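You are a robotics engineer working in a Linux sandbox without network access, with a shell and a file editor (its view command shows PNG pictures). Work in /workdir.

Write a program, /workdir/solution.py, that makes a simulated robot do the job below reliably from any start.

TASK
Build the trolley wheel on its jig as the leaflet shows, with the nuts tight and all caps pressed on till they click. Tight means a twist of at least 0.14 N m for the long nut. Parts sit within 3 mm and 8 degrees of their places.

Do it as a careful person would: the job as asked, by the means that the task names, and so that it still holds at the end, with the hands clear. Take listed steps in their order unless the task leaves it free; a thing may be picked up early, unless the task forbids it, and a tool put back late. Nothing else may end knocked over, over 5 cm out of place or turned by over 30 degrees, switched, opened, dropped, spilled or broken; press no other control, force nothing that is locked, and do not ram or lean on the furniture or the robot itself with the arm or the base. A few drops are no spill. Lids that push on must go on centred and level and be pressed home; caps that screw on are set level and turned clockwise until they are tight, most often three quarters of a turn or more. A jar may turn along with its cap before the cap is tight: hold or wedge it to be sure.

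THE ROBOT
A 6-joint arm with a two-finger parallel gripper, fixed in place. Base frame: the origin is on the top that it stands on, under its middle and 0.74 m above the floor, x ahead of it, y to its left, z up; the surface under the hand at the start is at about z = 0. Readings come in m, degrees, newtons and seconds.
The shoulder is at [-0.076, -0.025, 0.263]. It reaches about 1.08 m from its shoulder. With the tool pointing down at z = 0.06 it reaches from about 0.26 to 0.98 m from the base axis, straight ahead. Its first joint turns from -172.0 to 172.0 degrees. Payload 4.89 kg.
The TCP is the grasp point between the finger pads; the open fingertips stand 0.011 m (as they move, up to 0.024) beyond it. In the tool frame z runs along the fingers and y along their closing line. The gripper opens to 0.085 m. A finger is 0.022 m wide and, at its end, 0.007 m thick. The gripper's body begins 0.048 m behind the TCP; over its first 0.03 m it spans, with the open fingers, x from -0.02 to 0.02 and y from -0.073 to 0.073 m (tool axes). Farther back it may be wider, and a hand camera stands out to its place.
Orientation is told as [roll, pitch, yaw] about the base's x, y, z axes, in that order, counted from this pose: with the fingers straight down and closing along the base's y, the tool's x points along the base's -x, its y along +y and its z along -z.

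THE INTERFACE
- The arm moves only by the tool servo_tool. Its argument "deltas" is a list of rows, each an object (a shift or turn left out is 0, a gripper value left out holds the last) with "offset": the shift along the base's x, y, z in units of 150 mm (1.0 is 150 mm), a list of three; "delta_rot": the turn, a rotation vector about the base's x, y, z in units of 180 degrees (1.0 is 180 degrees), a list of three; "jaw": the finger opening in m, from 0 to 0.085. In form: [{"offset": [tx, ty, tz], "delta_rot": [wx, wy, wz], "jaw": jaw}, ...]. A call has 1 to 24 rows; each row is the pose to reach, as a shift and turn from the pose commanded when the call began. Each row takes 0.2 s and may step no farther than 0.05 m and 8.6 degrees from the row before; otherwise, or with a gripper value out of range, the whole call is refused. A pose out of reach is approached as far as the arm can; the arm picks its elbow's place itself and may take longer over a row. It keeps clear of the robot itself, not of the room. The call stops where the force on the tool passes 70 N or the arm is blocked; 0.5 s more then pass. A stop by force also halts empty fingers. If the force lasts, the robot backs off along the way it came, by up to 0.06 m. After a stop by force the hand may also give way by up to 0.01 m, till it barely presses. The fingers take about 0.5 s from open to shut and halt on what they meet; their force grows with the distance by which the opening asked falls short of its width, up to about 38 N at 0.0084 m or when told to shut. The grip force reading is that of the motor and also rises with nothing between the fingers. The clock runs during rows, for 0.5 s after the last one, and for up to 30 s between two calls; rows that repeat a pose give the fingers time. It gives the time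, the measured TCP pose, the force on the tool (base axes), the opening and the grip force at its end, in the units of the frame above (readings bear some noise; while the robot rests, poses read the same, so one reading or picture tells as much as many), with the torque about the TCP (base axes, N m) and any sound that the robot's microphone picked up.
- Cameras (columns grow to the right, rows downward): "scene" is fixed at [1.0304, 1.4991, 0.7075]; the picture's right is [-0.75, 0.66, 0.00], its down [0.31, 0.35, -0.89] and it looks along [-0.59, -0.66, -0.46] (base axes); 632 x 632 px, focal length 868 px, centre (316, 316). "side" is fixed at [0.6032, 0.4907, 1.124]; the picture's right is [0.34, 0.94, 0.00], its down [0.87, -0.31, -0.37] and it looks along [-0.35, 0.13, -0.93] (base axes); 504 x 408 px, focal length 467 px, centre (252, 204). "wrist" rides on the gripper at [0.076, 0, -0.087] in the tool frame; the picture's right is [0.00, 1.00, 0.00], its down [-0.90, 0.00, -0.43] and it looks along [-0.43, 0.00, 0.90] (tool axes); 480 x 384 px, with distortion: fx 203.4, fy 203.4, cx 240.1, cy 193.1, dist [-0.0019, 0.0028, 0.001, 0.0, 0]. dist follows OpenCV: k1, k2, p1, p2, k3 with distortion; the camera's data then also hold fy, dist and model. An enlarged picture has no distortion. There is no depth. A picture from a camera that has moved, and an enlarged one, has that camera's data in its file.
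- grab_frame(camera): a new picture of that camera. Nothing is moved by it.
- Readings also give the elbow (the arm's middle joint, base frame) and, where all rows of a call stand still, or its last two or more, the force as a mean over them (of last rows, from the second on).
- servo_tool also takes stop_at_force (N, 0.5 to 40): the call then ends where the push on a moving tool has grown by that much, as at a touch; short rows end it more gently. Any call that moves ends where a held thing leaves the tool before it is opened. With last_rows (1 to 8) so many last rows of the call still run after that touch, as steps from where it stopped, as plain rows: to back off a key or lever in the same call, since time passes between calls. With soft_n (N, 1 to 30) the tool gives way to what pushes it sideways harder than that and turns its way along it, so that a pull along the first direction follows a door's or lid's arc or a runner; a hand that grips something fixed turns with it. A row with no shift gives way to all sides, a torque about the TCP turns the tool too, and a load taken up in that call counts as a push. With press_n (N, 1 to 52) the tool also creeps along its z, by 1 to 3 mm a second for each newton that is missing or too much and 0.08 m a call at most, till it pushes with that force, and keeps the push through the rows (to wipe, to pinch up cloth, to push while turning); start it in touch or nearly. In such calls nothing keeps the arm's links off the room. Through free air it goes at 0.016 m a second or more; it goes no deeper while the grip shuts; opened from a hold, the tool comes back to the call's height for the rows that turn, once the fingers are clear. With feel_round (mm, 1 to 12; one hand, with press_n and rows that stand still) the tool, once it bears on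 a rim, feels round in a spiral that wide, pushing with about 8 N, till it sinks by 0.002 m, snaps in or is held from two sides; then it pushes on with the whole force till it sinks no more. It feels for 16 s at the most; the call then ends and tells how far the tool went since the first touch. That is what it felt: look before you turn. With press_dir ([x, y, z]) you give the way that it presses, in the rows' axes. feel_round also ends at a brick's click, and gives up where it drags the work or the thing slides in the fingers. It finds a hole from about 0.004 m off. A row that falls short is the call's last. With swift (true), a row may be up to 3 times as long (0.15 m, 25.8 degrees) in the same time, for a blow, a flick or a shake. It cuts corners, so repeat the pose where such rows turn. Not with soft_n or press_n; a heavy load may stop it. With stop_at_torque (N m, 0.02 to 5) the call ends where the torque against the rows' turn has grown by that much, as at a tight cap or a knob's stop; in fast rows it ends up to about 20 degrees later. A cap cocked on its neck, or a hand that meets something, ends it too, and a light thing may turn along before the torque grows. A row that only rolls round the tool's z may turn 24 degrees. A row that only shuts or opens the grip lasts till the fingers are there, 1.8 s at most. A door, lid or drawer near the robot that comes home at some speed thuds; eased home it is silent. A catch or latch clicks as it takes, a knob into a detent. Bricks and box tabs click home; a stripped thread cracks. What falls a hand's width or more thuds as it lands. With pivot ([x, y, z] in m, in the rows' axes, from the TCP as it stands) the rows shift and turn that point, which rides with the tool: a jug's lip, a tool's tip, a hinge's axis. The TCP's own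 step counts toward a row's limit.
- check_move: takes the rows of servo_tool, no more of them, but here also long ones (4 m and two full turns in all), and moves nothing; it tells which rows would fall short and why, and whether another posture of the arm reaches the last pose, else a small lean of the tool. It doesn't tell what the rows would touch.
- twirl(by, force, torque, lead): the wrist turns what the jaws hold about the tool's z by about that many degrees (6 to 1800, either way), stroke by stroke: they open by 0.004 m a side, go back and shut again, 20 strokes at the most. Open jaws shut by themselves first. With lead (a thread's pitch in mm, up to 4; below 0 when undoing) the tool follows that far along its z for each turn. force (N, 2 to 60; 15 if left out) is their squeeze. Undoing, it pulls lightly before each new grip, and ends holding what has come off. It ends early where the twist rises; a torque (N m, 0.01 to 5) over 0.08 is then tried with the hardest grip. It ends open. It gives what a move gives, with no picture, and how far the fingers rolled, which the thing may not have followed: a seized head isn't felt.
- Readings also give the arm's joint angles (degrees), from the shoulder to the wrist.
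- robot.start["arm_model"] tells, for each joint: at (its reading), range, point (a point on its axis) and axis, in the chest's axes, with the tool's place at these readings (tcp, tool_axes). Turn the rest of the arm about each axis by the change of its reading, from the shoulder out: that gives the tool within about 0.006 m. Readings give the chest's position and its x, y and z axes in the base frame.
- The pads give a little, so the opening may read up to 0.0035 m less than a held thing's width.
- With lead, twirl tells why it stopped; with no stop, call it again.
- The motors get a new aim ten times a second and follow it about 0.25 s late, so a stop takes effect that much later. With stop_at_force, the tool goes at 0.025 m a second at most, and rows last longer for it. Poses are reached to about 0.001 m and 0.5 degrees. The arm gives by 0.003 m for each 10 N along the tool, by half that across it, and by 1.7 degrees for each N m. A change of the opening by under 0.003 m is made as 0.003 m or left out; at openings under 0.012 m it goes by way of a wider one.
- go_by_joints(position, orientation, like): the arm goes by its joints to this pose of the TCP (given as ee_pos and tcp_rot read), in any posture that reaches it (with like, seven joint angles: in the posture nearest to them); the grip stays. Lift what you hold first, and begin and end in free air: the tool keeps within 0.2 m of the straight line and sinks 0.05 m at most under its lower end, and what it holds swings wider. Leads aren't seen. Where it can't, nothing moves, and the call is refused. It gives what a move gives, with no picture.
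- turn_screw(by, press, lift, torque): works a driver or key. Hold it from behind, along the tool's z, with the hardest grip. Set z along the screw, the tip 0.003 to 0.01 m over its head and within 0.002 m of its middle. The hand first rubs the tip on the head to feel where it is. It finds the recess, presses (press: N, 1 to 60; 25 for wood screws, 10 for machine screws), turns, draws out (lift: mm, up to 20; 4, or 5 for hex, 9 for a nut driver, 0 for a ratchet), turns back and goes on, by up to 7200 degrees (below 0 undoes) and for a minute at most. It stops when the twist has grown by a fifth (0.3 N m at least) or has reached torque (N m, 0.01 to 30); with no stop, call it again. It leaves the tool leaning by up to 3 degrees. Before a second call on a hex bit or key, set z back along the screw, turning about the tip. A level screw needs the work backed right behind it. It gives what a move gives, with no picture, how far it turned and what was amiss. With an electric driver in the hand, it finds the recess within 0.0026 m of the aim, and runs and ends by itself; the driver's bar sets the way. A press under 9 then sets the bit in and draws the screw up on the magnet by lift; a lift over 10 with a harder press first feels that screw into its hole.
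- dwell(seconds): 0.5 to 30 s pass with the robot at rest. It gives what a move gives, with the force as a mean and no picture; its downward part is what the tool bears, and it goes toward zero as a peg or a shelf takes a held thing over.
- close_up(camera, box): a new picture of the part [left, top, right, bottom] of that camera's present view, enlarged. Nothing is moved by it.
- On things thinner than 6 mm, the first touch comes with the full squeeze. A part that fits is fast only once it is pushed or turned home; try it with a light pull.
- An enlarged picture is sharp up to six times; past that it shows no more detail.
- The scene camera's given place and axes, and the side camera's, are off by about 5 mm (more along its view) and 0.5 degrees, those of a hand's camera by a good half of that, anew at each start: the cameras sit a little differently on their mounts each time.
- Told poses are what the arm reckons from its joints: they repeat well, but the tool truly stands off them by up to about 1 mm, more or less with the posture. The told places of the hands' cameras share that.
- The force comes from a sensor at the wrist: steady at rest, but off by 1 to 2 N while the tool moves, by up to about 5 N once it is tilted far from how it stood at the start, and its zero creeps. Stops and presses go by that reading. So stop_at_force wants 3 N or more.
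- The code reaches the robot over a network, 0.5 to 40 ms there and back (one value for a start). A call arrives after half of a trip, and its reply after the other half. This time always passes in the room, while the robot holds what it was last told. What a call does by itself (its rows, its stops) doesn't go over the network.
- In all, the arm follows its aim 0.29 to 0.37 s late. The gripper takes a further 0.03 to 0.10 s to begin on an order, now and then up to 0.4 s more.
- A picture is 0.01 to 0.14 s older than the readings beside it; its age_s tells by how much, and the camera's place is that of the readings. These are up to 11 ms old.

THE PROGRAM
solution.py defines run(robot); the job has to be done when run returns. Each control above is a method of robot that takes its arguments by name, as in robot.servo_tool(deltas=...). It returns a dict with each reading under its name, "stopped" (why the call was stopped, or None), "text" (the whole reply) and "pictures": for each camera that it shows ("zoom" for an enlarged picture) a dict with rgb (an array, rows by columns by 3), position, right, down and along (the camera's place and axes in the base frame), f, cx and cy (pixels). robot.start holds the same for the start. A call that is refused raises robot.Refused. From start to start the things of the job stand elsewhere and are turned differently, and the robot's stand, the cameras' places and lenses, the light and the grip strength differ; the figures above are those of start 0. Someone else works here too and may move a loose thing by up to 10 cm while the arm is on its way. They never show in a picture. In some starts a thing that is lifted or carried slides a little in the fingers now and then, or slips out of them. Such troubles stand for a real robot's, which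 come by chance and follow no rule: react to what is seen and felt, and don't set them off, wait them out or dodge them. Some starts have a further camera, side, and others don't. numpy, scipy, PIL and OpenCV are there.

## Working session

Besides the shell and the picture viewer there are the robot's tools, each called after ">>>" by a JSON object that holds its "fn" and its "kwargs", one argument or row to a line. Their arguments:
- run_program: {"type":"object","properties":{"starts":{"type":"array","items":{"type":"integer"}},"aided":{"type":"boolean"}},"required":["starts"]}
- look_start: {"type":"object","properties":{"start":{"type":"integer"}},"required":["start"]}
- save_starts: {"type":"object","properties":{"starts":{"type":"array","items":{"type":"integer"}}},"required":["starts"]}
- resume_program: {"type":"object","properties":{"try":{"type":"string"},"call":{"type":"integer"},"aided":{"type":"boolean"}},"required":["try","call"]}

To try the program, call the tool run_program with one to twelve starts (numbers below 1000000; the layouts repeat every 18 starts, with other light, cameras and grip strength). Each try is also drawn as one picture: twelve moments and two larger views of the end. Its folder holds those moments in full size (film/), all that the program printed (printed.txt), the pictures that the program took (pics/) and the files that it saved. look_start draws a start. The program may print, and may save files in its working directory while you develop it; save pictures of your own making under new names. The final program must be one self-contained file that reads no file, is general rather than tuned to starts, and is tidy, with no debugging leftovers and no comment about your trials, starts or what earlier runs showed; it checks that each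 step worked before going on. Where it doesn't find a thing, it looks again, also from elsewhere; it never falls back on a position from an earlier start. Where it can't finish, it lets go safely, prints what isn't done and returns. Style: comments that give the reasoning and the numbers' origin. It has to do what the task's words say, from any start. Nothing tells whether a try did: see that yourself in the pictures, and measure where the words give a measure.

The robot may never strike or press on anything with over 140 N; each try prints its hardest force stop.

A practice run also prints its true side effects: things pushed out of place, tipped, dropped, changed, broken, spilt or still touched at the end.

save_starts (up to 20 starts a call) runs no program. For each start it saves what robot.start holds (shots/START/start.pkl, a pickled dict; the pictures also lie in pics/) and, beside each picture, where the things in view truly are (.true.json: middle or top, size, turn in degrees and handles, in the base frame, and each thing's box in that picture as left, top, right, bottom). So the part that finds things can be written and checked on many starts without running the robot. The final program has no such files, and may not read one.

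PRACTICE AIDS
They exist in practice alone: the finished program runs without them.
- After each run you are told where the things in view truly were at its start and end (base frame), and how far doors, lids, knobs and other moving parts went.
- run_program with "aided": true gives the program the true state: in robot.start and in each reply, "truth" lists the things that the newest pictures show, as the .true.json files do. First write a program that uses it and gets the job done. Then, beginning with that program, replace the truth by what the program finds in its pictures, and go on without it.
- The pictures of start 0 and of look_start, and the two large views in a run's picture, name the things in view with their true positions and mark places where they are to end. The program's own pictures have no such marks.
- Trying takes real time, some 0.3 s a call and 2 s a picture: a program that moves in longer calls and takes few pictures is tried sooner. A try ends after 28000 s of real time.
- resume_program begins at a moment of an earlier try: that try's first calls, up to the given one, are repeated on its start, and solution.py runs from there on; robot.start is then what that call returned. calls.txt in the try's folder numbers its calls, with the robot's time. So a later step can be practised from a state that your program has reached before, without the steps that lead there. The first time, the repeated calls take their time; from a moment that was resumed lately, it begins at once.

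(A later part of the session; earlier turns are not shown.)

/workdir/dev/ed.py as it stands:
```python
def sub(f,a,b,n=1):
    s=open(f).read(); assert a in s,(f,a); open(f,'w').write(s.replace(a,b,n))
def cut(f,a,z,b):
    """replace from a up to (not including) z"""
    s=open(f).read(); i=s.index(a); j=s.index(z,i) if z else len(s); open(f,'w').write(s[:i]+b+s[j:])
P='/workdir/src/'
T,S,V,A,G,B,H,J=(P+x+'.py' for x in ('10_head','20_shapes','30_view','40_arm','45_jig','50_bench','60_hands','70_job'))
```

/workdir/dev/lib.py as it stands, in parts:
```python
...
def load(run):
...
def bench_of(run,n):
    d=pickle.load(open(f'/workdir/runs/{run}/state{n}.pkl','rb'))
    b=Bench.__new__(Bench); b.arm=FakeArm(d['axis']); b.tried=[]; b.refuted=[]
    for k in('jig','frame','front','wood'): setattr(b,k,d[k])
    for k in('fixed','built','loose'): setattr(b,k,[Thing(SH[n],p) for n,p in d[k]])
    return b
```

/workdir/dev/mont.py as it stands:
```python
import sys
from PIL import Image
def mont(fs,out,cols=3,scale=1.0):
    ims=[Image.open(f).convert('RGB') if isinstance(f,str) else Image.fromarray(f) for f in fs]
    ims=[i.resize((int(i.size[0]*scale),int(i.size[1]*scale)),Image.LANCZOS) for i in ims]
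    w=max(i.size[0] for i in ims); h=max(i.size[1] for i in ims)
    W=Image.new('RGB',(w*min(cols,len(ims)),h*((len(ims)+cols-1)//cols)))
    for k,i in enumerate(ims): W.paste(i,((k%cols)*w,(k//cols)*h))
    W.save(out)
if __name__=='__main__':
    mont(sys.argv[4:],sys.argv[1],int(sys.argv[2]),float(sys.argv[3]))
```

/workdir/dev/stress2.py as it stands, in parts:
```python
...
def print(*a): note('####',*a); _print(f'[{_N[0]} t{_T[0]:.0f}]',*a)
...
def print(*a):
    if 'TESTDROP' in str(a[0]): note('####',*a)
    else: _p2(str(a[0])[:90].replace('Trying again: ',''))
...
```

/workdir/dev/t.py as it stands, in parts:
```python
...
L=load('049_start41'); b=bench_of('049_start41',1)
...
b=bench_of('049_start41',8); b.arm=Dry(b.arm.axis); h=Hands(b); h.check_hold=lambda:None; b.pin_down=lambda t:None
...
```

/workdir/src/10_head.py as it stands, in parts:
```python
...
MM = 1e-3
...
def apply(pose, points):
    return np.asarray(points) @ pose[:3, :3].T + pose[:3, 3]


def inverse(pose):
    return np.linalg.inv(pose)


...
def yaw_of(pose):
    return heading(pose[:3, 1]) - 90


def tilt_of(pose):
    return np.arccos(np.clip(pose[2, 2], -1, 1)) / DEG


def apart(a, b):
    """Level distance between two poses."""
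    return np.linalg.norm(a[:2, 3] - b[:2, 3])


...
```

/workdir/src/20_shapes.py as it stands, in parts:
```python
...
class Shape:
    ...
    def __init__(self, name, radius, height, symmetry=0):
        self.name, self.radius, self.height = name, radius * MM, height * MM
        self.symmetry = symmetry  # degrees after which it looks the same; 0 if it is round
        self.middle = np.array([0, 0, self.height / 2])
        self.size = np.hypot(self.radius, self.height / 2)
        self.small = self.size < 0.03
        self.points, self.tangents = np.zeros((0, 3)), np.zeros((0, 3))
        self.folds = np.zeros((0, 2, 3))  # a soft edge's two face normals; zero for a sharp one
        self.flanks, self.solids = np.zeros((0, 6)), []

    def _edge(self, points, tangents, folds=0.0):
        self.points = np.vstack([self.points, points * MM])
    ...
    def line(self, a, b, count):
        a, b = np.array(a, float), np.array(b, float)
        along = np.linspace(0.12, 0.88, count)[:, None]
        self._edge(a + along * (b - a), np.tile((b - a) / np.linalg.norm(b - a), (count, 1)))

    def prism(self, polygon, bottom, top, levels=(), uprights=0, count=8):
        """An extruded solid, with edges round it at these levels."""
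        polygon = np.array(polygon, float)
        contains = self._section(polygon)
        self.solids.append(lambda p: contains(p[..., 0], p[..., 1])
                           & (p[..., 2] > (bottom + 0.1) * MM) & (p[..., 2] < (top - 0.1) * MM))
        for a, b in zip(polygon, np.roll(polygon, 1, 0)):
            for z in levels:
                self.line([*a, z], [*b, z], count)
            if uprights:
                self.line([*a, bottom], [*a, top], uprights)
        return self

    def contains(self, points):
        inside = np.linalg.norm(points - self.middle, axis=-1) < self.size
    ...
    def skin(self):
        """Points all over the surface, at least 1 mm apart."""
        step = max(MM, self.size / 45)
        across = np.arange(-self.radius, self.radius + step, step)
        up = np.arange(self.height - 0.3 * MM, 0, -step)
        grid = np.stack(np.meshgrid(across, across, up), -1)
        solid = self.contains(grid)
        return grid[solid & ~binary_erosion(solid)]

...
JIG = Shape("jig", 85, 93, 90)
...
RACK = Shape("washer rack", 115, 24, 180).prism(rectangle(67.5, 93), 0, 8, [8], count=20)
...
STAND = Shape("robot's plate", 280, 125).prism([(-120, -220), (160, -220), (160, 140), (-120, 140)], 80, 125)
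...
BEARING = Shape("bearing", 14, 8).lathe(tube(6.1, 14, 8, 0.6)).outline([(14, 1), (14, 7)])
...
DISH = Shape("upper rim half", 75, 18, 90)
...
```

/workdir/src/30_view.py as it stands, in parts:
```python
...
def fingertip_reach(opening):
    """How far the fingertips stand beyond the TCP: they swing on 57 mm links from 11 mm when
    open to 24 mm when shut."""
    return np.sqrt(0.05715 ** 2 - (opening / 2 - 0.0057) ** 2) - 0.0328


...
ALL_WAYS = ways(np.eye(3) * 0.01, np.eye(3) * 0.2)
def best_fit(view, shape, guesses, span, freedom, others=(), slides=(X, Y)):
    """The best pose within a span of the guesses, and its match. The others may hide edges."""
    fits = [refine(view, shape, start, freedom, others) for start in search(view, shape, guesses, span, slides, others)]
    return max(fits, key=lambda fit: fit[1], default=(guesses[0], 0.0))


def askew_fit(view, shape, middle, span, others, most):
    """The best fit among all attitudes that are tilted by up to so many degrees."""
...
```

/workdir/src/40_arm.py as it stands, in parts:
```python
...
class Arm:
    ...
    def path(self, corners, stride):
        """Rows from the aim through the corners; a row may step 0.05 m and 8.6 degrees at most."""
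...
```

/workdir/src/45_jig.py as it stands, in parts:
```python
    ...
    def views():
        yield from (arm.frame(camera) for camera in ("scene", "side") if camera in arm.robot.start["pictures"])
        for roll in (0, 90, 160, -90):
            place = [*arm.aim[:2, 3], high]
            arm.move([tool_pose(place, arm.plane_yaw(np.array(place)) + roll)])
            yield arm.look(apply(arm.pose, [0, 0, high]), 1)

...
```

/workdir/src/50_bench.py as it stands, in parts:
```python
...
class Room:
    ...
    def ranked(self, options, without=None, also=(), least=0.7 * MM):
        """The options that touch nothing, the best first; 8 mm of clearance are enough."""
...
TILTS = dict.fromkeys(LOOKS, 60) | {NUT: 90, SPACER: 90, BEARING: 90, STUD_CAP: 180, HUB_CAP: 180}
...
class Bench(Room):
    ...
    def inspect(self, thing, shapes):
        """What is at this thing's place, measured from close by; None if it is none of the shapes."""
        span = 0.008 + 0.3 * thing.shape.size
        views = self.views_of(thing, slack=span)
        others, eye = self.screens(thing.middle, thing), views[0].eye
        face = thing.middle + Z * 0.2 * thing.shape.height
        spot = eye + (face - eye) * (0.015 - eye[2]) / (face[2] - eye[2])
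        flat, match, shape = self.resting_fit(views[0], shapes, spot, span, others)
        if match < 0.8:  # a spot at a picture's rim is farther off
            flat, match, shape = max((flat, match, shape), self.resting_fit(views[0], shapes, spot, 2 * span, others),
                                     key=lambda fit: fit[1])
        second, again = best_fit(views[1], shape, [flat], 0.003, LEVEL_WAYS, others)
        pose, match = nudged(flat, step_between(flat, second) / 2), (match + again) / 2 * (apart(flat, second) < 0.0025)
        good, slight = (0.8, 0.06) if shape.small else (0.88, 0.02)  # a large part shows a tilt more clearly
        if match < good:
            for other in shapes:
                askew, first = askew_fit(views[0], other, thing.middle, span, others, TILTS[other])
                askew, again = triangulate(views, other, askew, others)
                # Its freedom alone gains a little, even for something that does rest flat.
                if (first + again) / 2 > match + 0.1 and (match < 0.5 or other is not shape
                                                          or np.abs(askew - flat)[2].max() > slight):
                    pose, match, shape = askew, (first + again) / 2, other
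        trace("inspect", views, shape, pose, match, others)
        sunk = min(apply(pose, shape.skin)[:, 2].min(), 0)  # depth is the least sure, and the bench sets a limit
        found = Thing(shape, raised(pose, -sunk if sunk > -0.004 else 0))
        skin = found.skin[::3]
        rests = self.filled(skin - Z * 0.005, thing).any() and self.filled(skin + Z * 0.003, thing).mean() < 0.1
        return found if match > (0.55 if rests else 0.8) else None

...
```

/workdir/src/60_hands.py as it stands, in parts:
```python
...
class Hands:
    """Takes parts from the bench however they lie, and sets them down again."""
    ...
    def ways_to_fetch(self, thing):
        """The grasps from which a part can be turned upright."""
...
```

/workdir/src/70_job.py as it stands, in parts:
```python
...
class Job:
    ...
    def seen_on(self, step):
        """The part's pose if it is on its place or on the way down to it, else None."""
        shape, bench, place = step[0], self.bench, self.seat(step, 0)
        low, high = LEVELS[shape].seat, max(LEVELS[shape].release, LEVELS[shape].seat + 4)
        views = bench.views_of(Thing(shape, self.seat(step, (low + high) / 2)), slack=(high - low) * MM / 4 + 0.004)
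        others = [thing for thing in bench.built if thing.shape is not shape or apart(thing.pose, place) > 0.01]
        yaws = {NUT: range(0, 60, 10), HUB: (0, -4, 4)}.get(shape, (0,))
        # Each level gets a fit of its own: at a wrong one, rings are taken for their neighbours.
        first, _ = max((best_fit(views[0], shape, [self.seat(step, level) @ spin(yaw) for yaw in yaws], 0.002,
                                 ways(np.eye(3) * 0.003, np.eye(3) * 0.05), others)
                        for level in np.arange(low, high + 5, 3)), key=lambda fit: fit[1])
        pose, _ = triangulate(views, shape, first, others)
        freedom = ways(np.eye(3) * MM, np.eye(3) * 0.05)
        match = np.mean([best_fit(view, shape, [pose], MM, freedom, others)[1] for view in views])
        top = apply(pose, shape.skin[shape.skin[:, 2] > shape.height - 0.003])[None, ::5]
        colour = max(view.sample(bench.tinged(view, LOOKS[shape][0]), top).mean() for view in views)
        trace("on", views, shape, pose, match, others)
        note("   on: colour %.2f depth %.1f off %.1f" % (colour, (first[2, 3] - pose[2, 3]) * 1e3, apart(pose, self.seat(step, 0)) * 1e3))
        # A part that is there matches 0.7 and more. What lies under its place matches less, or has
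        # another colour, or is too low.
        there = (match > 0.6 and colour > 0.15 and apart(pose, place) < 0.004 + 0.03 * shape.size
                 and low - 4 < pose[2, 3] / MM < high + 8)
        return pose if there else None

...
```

```bash
cd /workdir/dev && python3 - <<'E'
from ed import *
sub(S,"""        self.flanks, self.solids = np.zeros((0, 6)), []
""","""        self.flanks, self.solids = np.zeros((0, 6)), []
        self.brinks = []  # points along straight upper edges, which a coarse skin misses by millimetres
""")
sub(S,"""                self.line([*a, bottom], [*a, top], uprights)
""","""                self.line([*a, bottom], [*a, top], uprights)
            if not self.small:
                self.brinks += list(np.linspace([*a, top - 0.5], [*b, top - 0.5], int(np.linalg.norm(b - a))) * MM)
""")
sub(S,"        return grid[solid & ~binary_erosion(solid)]","        return np.vstack([grid[solid & ~binary_erosion(solid)], *self.brinks])")
sub(J,"""        # another colour, or is too low.
        there = (match > 0.6 and colour > 0.15 and apart(pose, place) < 0.004 + 0.03 * shape.size
                 and low - 4 < pose[2, 3] / MM < high + 8)
""","""        # another colour, or is too low. Only a third of a bearing's face is red.
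        there = (match > 0.6 and colour > (0.15 if shape is BEARING else 0.35)
                 and apart(pose, place) < 0.004 + 0.03 * shape.size and low - 4 < pose[2, 3] / MM < high + 8)
""")
sub(B,"""                askew, first = askew_fit(views[0], other, thing.middle, span, others, TILTS[other])
""","""                askew, first = max(askew_fit(views[0], other, thing.middle, span, others, TILTS[other]),
                                   best_fit(views[0], other, [thing.pose], 0.008, ALL_WAYS, others),
                                   key=lambda fit: fit[1])
""")
E
cd .. && cat dev/t.py | head -60; cat src/40_arm.py src/45_jig.py
```

```text
from lib import *
L=load('049_start41'); b=bench_of('049_start41',1)
k=0
for n,e in L.items():
    if e['tag']=='inspect' and k<8:
        k+=1; b.views_of=lambda *a,**kw:e['views']; b.loose=[]
        f=b.inspect(Thing(e['shape'],shift(0.003,0.002)@e['pose']),[e['shape']]); print(e['shape'].name,f and round(apart(f.pose,e['pose'])*1e3,2))
# a dry run of the edited moves with an arm that only follows
class Dry(FakeArm):
    force=np.zeros(3); camera=shift(0.076,0,-0.087)
    def move(s,c,jaw=None,stride=0.04,**o): s.path(c,stride); s.aim=s.pose=c[-1]
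    def call(s,*a,**k): return {'stopped':None}
b=bench_of('049_start41',8); b.arm=Dry(b.arm.axis); h=Hands(b); h.check_hold=lambda:None; b.pin_down=lambda t:None
def grasp(t,o): b.travel(b.withdrawn(o.tool,o.opening,0.03),o.opening); b.arm.aim=b.arm.pose=o.tool; b.loose.remove(t); b.arm.held=Thing(t.shape,inverse(o.tool)@o.part.pose); h.width=b.arm.opening=o.width
h.grasp=grasp
for p in (shift(0.2,0.405,0.0085)@turn(X*np.pi/2),shift(0.23,0.512,0.0775)@turn(X*np.pi/2)):
    t=Thing(NUT,p); b.loose.append(t)
    try: h.drag(t); print('dragged')
    except Trouble as x: print(x)
    try: print(fmt(h.set_aside(t).pose))
    except Trouble as x: print(x)
# ---------------------------------------------------------------- the arm

class Trouble(Exception):
    """A step didn't work."""


# The full force comes 8.4 mm under a thing's width. Asking for no less keeps the fingers from
# snapping shut, and shoving the work aside, if they slip.
FULL_BITE = 0.0095


class Arm:
    """Straight moves, the grip and the hand camera, in terms of poses."""
    OPEN = 0.085
    STIFFNESS = 2500  # N/m along the fingers, as measured by pressing on the hub

    def __init__(self, robot):
        self.robot = robot
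        self.axis = np.array(robot.start["arm_model"]["point"][0][:2]) + robot.start["chest position"][:2]
        self.mount = np.zeros(6)  # how the camera truly sits, against its told place
        self.held = None  # the part in the fingers, with its pose in the tool frame
        self.heard = ""
        self._read(robot.start)
        self.aim = self.pose  # the pose that the robot was last told to hold
        self.lens = self.frame("wrist")
        self.camera = inverse(self.pose) @ self.lens.told

    def _read(self, reply):
        attitude = turn(Rotation.from_euler("xyz", reply["tcp_rot"], degrees=True).as_rotvec())
        self.pose = shift(*reply["ee_pos"]) @ attitude @ TOOL_DOWN
        self.opening = reply["grip_width"]
        self.force = np.array(reply.get("mean force", reply["wrist_force"]), float)
        self.twist = reply["moment"][2]
        self.heard += str(reply.get("heard", ""))
        return reply

    def call(self, control, **arguments):
        try:
            return self._read(getattr(self.robot, control)(**arguments))
        except self.robot.Refused as refusal:
            raise Trouble(f"the robot refused {control}: {refusal}") from refusal

    @property
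    def tips(self):
        """The point midway between the fingertips."""
        return apply(self.pose, [0, 0, fingertip_reach(self.opening)])

    def plane_yaw(self, point):
        """The first joint's angle with the tool upright over this point: by the arm's model the
        wrist stands 0.1335 m to the side of the arm's plane."""
        arm = point[:2] - self.axis
        return heading(arm) - np.arcsin(min(1, 0.1335 / np.linalg.norm(arm))) / DEG

    def wrist_roll(self, pose):
        """The tool's yaw against the arm's plane; the last joint allows 170 degrees each way."""
        return wrap(yaw_of(pose) - self.plane_yaw(pose[:3, 3]))

    def between(self, start, end, shares):
        """Poses on the straight way from start to end, rolling the way round that the wrist can."""
        roll = self.wrist_roll(end) - self.wrist_roll(start)
        roll += wrap(self.plane_yaw(end[:3, 3]) - self.plane_yaw(start[:3, 3]))
        rest = np.r_[end[:3, 3] - start[:3, 3], rotvec_of(spin(-roll) @ end @ inverse(start))]
        return [nudged(nudged(start, rest * share), np.r_[0, 0, 0, Z * roll * DEG * share]) for share in shares]

    def path(self, corners, stride):
        """Rows from the aim through the corners; a row may step 0.05 m and 8.6 degrees at most."""
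        poses = []
        for start, end in zip([self.aim, *corners], corners):
            first, second = self.between(start, end, [0, 0.01])
            step = np.abs(step_between(first, second)) * 100
            count = int(max(np.linalg.norm(step[:3]) / stride, np.linalg.norm(step[3:]) / (7.5 * DEG))) + 1
            poses += self.between(start, end, np.arange(1, count + 1) / count)
        return poses

    def rows(self, poses, jaw=None):
        grip = {} if jaw is None else {"jaw": float(np.clip(jaw, 0, self.OPEN))}
        rows, last = [], np.zeros(3)
        for pose in poses:
            offset, rotvec = np.split(step_between(self.aim, pose), 2)
            if np.linalg.norm(rotvec - last) > np.pi:  # past half a turn, go on the same way round
                rotvec *= 1 - 2 * np.pi / np.linalg.norm(rotvec)
            rows.append({"offset": (offset / 0.15).tolist(), "delta_rot": (rotvec / np.pi).tolist(), **grip})
            last = rotvec
        return rows

    def reaches(self, corners):
        """Whether the arm could follow the straight ways through these poses."""
        poses = [pose for start, end in zip([self.aim, *corners], corners)
                 for pose in self.between(start, end, [0.34, 0.67, 1])]
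        try:
            return "would fall short" not in self.robot.check_move(deltas=self.rows(poses))
        except self.robot.Refused:
            return False

    def error(self, target):
        return np.linalg.norm(target[:3, 3] - self.pose[:3, 3])

    def move(self, corners, jaw=None, stride=0.04, **options):
        """Run through the poses. Gives why the robot stopped early, or None."""
        poses = self.path(corners, stride)
        while poses:
            piece, poses = poses[:24], poses[24:]
            stopped = self.call("servo_tool", deltas=self.rows(piece, jaw), **options)["stopped"]
            if not stopped and self.error(piece[-1]) < 0.008:
                self.aim = piece[-1]
                continue
            self.aim = self.pose
            if "left the tool" not in (stopped or ""):
                return stopped or "out of reach"
            if self.held:
                raise Trouble(f"the {self.held.shape.name} slipped out of the fingers")
            # Empty fingers that come off something they pressed on are taken for a loss, too.
            reached = int(np.argmin([self.error(pose) for pose in piece]))
            poses = self.path(piece[reached:] + poses, stride)
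        return None

    def go(self, corners, jaw=None, stride=0.04, exact=False):
        """A move through free air that has to arrive; an exact one is trimmed to 0.35 mm."""
        way, target = [self.aim, *corners], corners[-1]
        for _ in range(5):
            stopped = self.move(corners, jaw, stride)
            if stopped and (stopped != "out of reach" or self.error(target) > 0.015):
                if stopped == "out of reach":  # from the edge of its reach, only the way back is sure
                    self.move(way[:max(np.argmin([self.error(pose) for pose in way]), 1)][::-1], stride=stride)
                raise Trouble(f"the arm didn't get to {np.round(target[:3, 3], 3)}: {stopped}")
            # Part of what is left over is lasting sag, so the aim is drawn toward the reading.
            self.aim = nudged(self.aim, 0.6 * step_between(self.aim, self.pose))
            if self.error(target) < (0.00035 if exact else 0.002):
                return
            # The joints stick for steps under about 1 mm: step aside and come back instead.
            aside = shift(*apply(spin(self.plane_yaw(target[:3, 3])), [-0.002, 0.002, 0.002])) @ target
            corners = [aside, aside, target]

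    def feel(self, target, stride=0.005):
        """Move until a light touch (the moving sensor is off by 2 N). Gives how far short that came."""
        return self.error(target) if self.move([target], stride=stride, stop_at_force=4) else 0.0

    def feel_round(self):
        """Bearing on a rim, feel round for the way in, and sink as far as a light push goes."""
        self.call("servo_tool", deltas=self.rows([self.aim] * 2), press_n=8, press_dir=[0, 0, -1], feel_round=3)
        self.aim = self.pose

    def push(self, lowest, most):
        """Press straight down, 15 N more at a step, until the fingertips are down to the lowest
        level, something snaps or the force is at its most. Gives the level that they got to."""
        zero, start, self.heard = self.force, self.aim, ""
        for _ in range(20):
            *aside, force = self.force - zero
            if self.tips[2] < lowest or force > most - 8 or "snap" in self.heard:
                break
            # The loaded arm strains sideways, too; it is given way there, 0.15 mm per N and 1.5 mm in all.
            given = (self.aim - start)[:2, 3]
            give = np.clip(given + np.multiply(aside, 0.15 * MM), -1.5 * MM, 1.5 * MM) - given
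            deeper = shift(*give, -min(15, most - force) / self.STIFFNESS) @ self.aim
            stopped = self.call("servo_tool", deltas=self.rows([deeper] * 3))["stopped"]
            self.aim = self.pose if stopped else deeper
            if stopped and (self.held or "left the tool" not in stopped):
                break
        return self.tips[2]

    def grip(self, opening):
        self.call("servo_tool", deltas=self.rows([self.aim], opening))
        return self.opening

    def squeeze(self, width, bite=FULL_BITE):
        return self.grip(width - bite)

    def frame(self, camera):
        picture = self.robot.grab_frame(camera=camera)["pictures"][camera]
        return View(picture, self.pose, self.opening, self.mount * (camera == "wrist"))

    def look(self, point, radius):
        """A close-up from the hand that holds a ball of this radius about the point."""
        lens, (height, width) = self.lens, self.lens.rgb.shape[:2]
        local = apply(inverse(self.pose @ self.camera @ nudged(np.eye(4), self.mount)), point)
        depth = max(local[2], 0.01)
        # Past six times, an enlarged picture shows no more detail.
        half = np.clip(lens.f * radius * np.linalg.norm(local) / depth ** 2, height / 12, height / 2)
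        half = np.array([half * width / height, half])
        middle = np.clip(lens.centre + lens.f * local[:2] / depth, half, [width, height] - half)
        reply = self.robot.close_up(camera="wrist", box=np.r_[middle - half, middle + half].tolist())
        return View(reply["pictures"]["zoom"], self.pose, self.opening, self.mount)


# ---------------------------------------------------------------- the jig, and the camera's true seat

def tints(rgb):
    """Brightness, and green against red and blue against green, all as logarithms."""
    red, green, blue = np.moveaxis(np.log(rgb.astype(np.float32) + 12), -1, 0)
    return np.stack([(red + green + blue) / 3, green - red, blue - green], -1)


def ramp(value, zero, one):
    return np.clip((value - zero) / (one - zero), 0, 1).astype(np.float32)


def level_grid(frame, xs, ys, z):
    return apply(frame, np.stack([*np.meshgrid(xs, ys), np.full((len(ys), len(xs)), z)], -1))


def peaks(score, least, apart_by):
    """The flat indices of a map's summits, the highest first."""
    tops = np.flatnonzero((score >= cv2.dilate(score, np.ones((apart_by, apart_by), np.uint8))) & (score > least))
    return tops[np.argsort(-score.flat[tops])]


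def spot_jig(view):
    """Where a picture shows the jig's ring of yellow blocks, if it does."""
    cell = 3 * MM
    line = np.arange(-0.9, 0.9, cell)
    grid = level_grid(np.eye(4), line, line, 0.05)
    _, green, blue = np.moveaxis(tints(view.rgb), -1, 0)
    yellow = view.sample(ramp(blue, -0.55, -0.85) * (green > -0.5), grid)
    radius = np.hypot(*np.mgrid[-30:31, -30:31]) * cell / MM
    ring, rest = (radius > 32) & (radius < 54), (radius < 20) | ((radius > 70) & (radius < 90))
    score = cv2.filter2D(yellow, -1, ring / ring.sum() - rest / rest.sum())
    score[np.abs(np.hypot(grid[..., 0], grid[..., 1]) - 0.55) > 0.3] = 0  # where the arm can work
    # The blocks fill 0.6 of the ring; signs and small parts reach half of that.
    return [shift(*grid.reshape(-1, 3)[k, :2]) for k in peaks(score, 0.35, 31)[:2]]


def find_jig(arm):
    """Spot the jig from any camera, then confirm it from straight above."""
    high = 0.38  # clears the leaflet, the tallest thing on the bench

    def views():
        yield from (arm.frame(camera) for camera in ("scene", "side") if camera in arm.robot.start["pictures"])
        for roll in (0, 90, 160, -90):
            place = [*arm.aim[:2, 3], high]
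            arm.move([tool_pose(place, arm.plane_yaw(np.array(place)) + roll)])
            yield arm.look(apply(arm.pose, [0, 0, high]), 1)

    def risen():
        return raised(arm.aim, max(high - arm.aim[2, 3], 0))

    arm.move([risen()], arm.OPEN)
    for view in views():
        for rough in spot_jig(view):
            place = rough[:3, 3]
            yaw = arm.plane_yaw(place) - 45
            # Folded up, the arm may meet the robot's body; then it first stretches along the bench.
            routes = [[shift(*(place[:2] - arm.axis) * share) @ risen(), tool_pose(place + Z * high, yaw)]
                      for share in (0, 0.1, 0.2, 0.4)]
            arm.go(next(filter(arm.reaches, routes), routes[-1]), arm.OPEN)
            for better in spot_jig(arm.look(place, 0.2))[:1]:
                arm.go([tool_pose(better[:3, 3] + Z * 0.26, yaw)])
                close = arm.look(better[:3, 3] + Z * 0.05, 0.09)
                pose, match = best_fit(close, JIG, [better @ spin(angle) for angle in range(0, 90, 5)], 0.02,
                                       ways(np.eye(3) * 0.01, [Z * 0.1]))
                if match > 0.5:
                    return shift(z=-pose[2, 3]) @ pose
                arm.go([tool_pose(better[:3, 3] + Z * high, yaw)])
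    raise Trouble("the jig wasn't found")


def calibrate(arm, jig):
    """Look at the jig from eight poses and solve for the camera's seat together with the jig's place.

    The told seat is some millimetres off, and the fits leave about one. Gives the jig's pose.
    """
    views, seen, foot = [], [], jig[:3, 3]
    for roll, height, ahead in ((-45, 0.24, 0.06), (-45, 0.15, 0), (-135, 0.15, 0.05), (-135, 0.24, 0),
                                (135, 0.24, 0), (135, 0.15, 0.05), (45, 0.15, 0), (45, 0.24, 0.06)):
        yaw = arm.plane_yaw(foot) + roll
        arm.go([tool_pose(foot + apply(spin(yaw), [ahead, 0, height]), yaw)])
        view = arm.look(foot + Z * 0.06, 0.068)
        pose, match = best_fit(view, JIG, [jig], 0.016, ways(np.eye(3) * 0.01, [Z * 0.03]))
        if match > 0.5:
            views.append(view)
            seen.append(pose)
    if len(views) < 6:
        raise Trouble("the jig didn't show well enough to calibrate the hand camera")

    def place(unknowns):
        for view in views:
            view.remount(unknowns[:6])
        return nudged(jig, np.r_[unknowns[6:8], 0, 0, 0, unknowns[8]])

    def misses(unknowns, marks):
        pose = place(unknowns)
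        return np.concatenate([((view.project(apply(pose, points)) - pixels) * normals).sum(1)
                               * sure * view.pixel_size(foot) / MM
                               for view, (points, pixels, normals, sure) in zip(views, marks)])

    unknowns = np.zeros(9)
    for _ in range(3):
        marks = []
        for view, pose in zip(views, seen):
            points, pixels, normals = view.visible_edges(JIG, pose)
            gap, sure = view.nearest_edges(pixels, normals, 2)
            marks.append((points, pixels + gap[:, None] * normals, normals, sure))
        unknowns = least_squares(misses, unknowns, args=(marks,), loss="soft_l1", f_scale=0.15, x_scale=1e-3).x
        solved = place(unknowns)
        seen = [refine(view, JIG, solved, ways([X * 0.01, Y * 0.01], [Z * 0.03]))[0] for view in views]
    if max(apart(pose, solved) for pose in seen) > 0.0015:
        raise Trouble("the views of the jig don't agree")
    arm.mount = unknowns[:6]
    return solved
```

```bash
cd /workdir && cat dev/lib.py | head -50; cat dev/mk.sh dev/final.sh
```

```text
import glob,pickle,sys
_src=''.join(open(f).read() for f in sorted(glob.glob('/workdir/src/*.py')))
exec(compile(_src,'src','exec'))
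from mont import mont
def overlay(view,shape,pose,others=(),scale=1,im=None,col=(0,255,0)):
    if im is None: im=cv2.resize(view.rgb,None,fx=scale,fy=scale,interpolation=cv2.INTER_CUBIC)
    if pose is None: return im
    _,px,_=view.visible_edges(shape,pose,others)
    for u,v in (px+.5)*scale-.5: cv2.circle(im,(int(round(u*16)),int(round(v*16))),10,col,-1,cv2.LINE_AA,4)
    return im
np.set_printoptions(suppress=True,linewidth=200,precision=3)
SH={s.name:s for s in (JIG,RACK,STAND,LEAFLET,*HOLDS)}
def load(run):
    out={}
    with open(f'/workdir/runs/{run}/log.pkl','rb') as f:
        while True:
            try: e=pickle.load(f)
            except EOFError: break
            vs=[]
            for d in e['views']:
                v=View(dict(d,rgb=cv2.imdecode(d['rgb'],1)),d['tool'],d['w'],np.zeros(6)); v.pose=d['pose']; v.eye=v.pose[:3,3]; vs.append(v)
            e['views']=vs; e['shape']=SH[e['shape']]; e['others']=[(SH[n],p) for n,p in e['others']]; out[e['n']]=e
    return out
def fmt(p): return f'{np.round(p[:3,3]*1e3,1).tolist()} yaw {yaw_of(p):.1f} tilt {tilt_of(p):.1f}'
def trace(*a,**k): pass
def note(*a,**k): pass
class FakeArm(Arm):
    def __init__(s,axis): s.axis=axis; s.aim=s.pose=tool_pose([0.2,0.5,0.2],60); s.held=None; s.opening=0.085
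    def reaches(s,c): return True
def bench_of(run,n):
    d=pickle.load(open(f'/workdir/runs/{run}/state{n}.pkl','rb'))
    b=Bench.__new__(Bench); b.arm=FakeArm(d['axis']); b.tried=[]; b.refuted=[]
    for k in('jig','frame','front','wood'): setattr(b,k,d[k])
    for k in('fixed','built','loose'): setattr(b,k,[Thing(SH[n],p) for n,p in d[k]])
    return b
#!/bin/bash
cd /workdir; cat src/*.py dev/hooks.py dev/$1.py > solution.py; python3 -m py_compile solution.py
#!/bin/bash
cd /workdir; cat src/*.py | grep -vE '^\s+(trace|note)\(' | python3 -c "import sys;sys.stdout.write(sys.stdin.read().rstrip()+'\n')" > solution.py; python3 -m py_compile solution.py
```

```bash
cd /workdir/dev && cat > brink.py <<'E'
from lib import *
import os
keep={s:list(s.brinks) for s in (RACK,JIG,STAND)}
def use(on):
    for s in keep:
        s.brinks=keep[s] if on else []; s.__dict__.pop('skin',None)
import re
for r in sorted(glob.glob('/workdir/runs/04[29]_*')):
    r=os.path.basename(r)
    if not os.path.exists(f'/workdir/runs/{r}/state6.pkl'): continue
    try: b=bench_of(r,6); L=load(r)
    except Exception as x: print(r,'skip',x); continue
    es=[e for e in L.values() if e['tag']=='inspect' and e['shape'] is DISH and 4<tilt_of(e['pose'])<12]
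    if not es: continue
    d=[t for t in b.loose if t.shape is DISH]
    if not d: continue
    d=d[0]; d.pose=es[0]['pose']; b.loose=[d]; h=Hands(b); out=[]
    for on in (0,1):
        use(on); o=next(b.ranked(h.ways_to_fetch(d),d),None)
        out.append(o and (round(o.cost,1),round(yaw_of(o.tool)),round(apply(inverse(d.pose),apply(o.tool,[0,0,fingertip_reach(o.width)]))[2]*1e3,1)))
    print(r,out,flush=True)
E
timeout 500 python3 brink.py; python3 t.py
```

```text
042_start18 [(np.float64(16.7), -2, np.float64(7.3)), (np.float64(16.7), -2, np.float64(7.3))]
042_start19 [(np.float64(21.0), 85, np.float64(8.3)), (np.float64(21.0), 85, np.float64(8.3))]
042_start20 [(np.float64(20.0), -77, np.float64(8.3)), (np.float64(20.0), -77, np.float64(8.3))]
042_start21 [(np.float64(15.0), 14, np.float64(7.3)), (np.float64(15.0), 14, np.float64(7.3))]
042_start22 [(np.float64(13.3), 12, np.float64(7.3)), (np.float64(13.3), 12, np.float64(7.3))]
042_start23 [(np.float64(26.1), -266, np.float64(9.3)), (np.float64(26.1), -266, np.float64(9.3))]
042_start25 [(np.float64(18.1), -261, np.float64(8.3)), (np.float64(18.1), -261, np.float64(8.3))]
042_start28 [(np.float64(16.7), 1, np.float64(7.3)), (np.float64(16.7), 1, np.float64(7.3))]
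042_start29 [(np.float64(20.8), 79, np.float64(8.3)), (np.float64(20.8), 79, np.float64(8.3))]
042_start30 [(np.float64(22.0), 17, np.float64(9.3)), (np.float64(22.0), 17, np.float64(9.3))]
042_start31 [(np.float64(17.9), -270, np.float64(8.3)), (np.float64(17.9), -270, np.float64(8.3))]
042_start32 [(np.float64(20.8), 79, np.float64(8.3)), (np.float64(20.8), 79, np.float64(8.3))]
049_start33 [(np.float64(22.0), 13, np.float64(9.3)), (np.float64(22.0), 13, np.float64(9.3))]
049_start34 [(np.float64(13.6), 1, np.float64(7.3)), (np.float64(13.6), 1, np.float64(7.3))]
049_start35 [(np.float64(16.0), 86, np.float64(7.3)), (np.float64(16.0), 86, np.float64(7.3))]
049_start36 [(np.float64(20.7), -2, np.float64(8.3)), (np.float64(20.7), -2, np.float64(8.3))]
049_start37 [(np.float64(22.9), 84, np.float64(9.3)), (np.float64(22.9), 84, np.float64(9.3))]
049_start38 [(np.float64(11.6), -91, np.float64(6.3)), (np.float64(11.6), -91, np.float64(6.3))]
049_start39 [(np.float64(16.7), -3, np.float64(7.3)), (np.float64(16.7), -3, np.float64(7.3))]
049_start40 [(np.float64(21.0), 88, np.float64(8.3)), (np.float64(21.0), 88, np.float64(8.3))]
049_start41 [(np.float64(25.2), 35, np.float64(9.3)), (np.float64(25.2), 35, np.float64(9.3))]
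049_start42 [(np.float64(20.9), 87, np.float64(8.3)), (np.float64(20.9), 87, np.float64(8.3))]
049_start43 [(np.float64(18.8), -6, np.float64(8.3)), (np.float64(18.8), -6, np.float64(8.3))]
049_start44 [(np.float64(20.8), 75, np.float64(8.3)), (np.float64(20.8), 75, np.float64(8.3))]
bearing 0.0
hub 0.0
bearing 0.0
spacer 0.0
bearing 0.0
lower rim half 0.0
lower rim half 0.0
washer 0.0
dragged
[293.4, 301.3, 7.1] yaw -15.0 tilt 90.0
dragged
[227.1, 851.2, 7.1] yaw 30.2 tilt 90.0
```

```bash
cd /workdir && dev/final.sh && python3 dev/lint.py; awk 'length>120' solution.py; wc -l solution.py; grep -n "trace\|note(" solution.py; cp solution.py final_057.py
```

```text
undefined {'refusal', 'trouble'}
1993 solution.py
```

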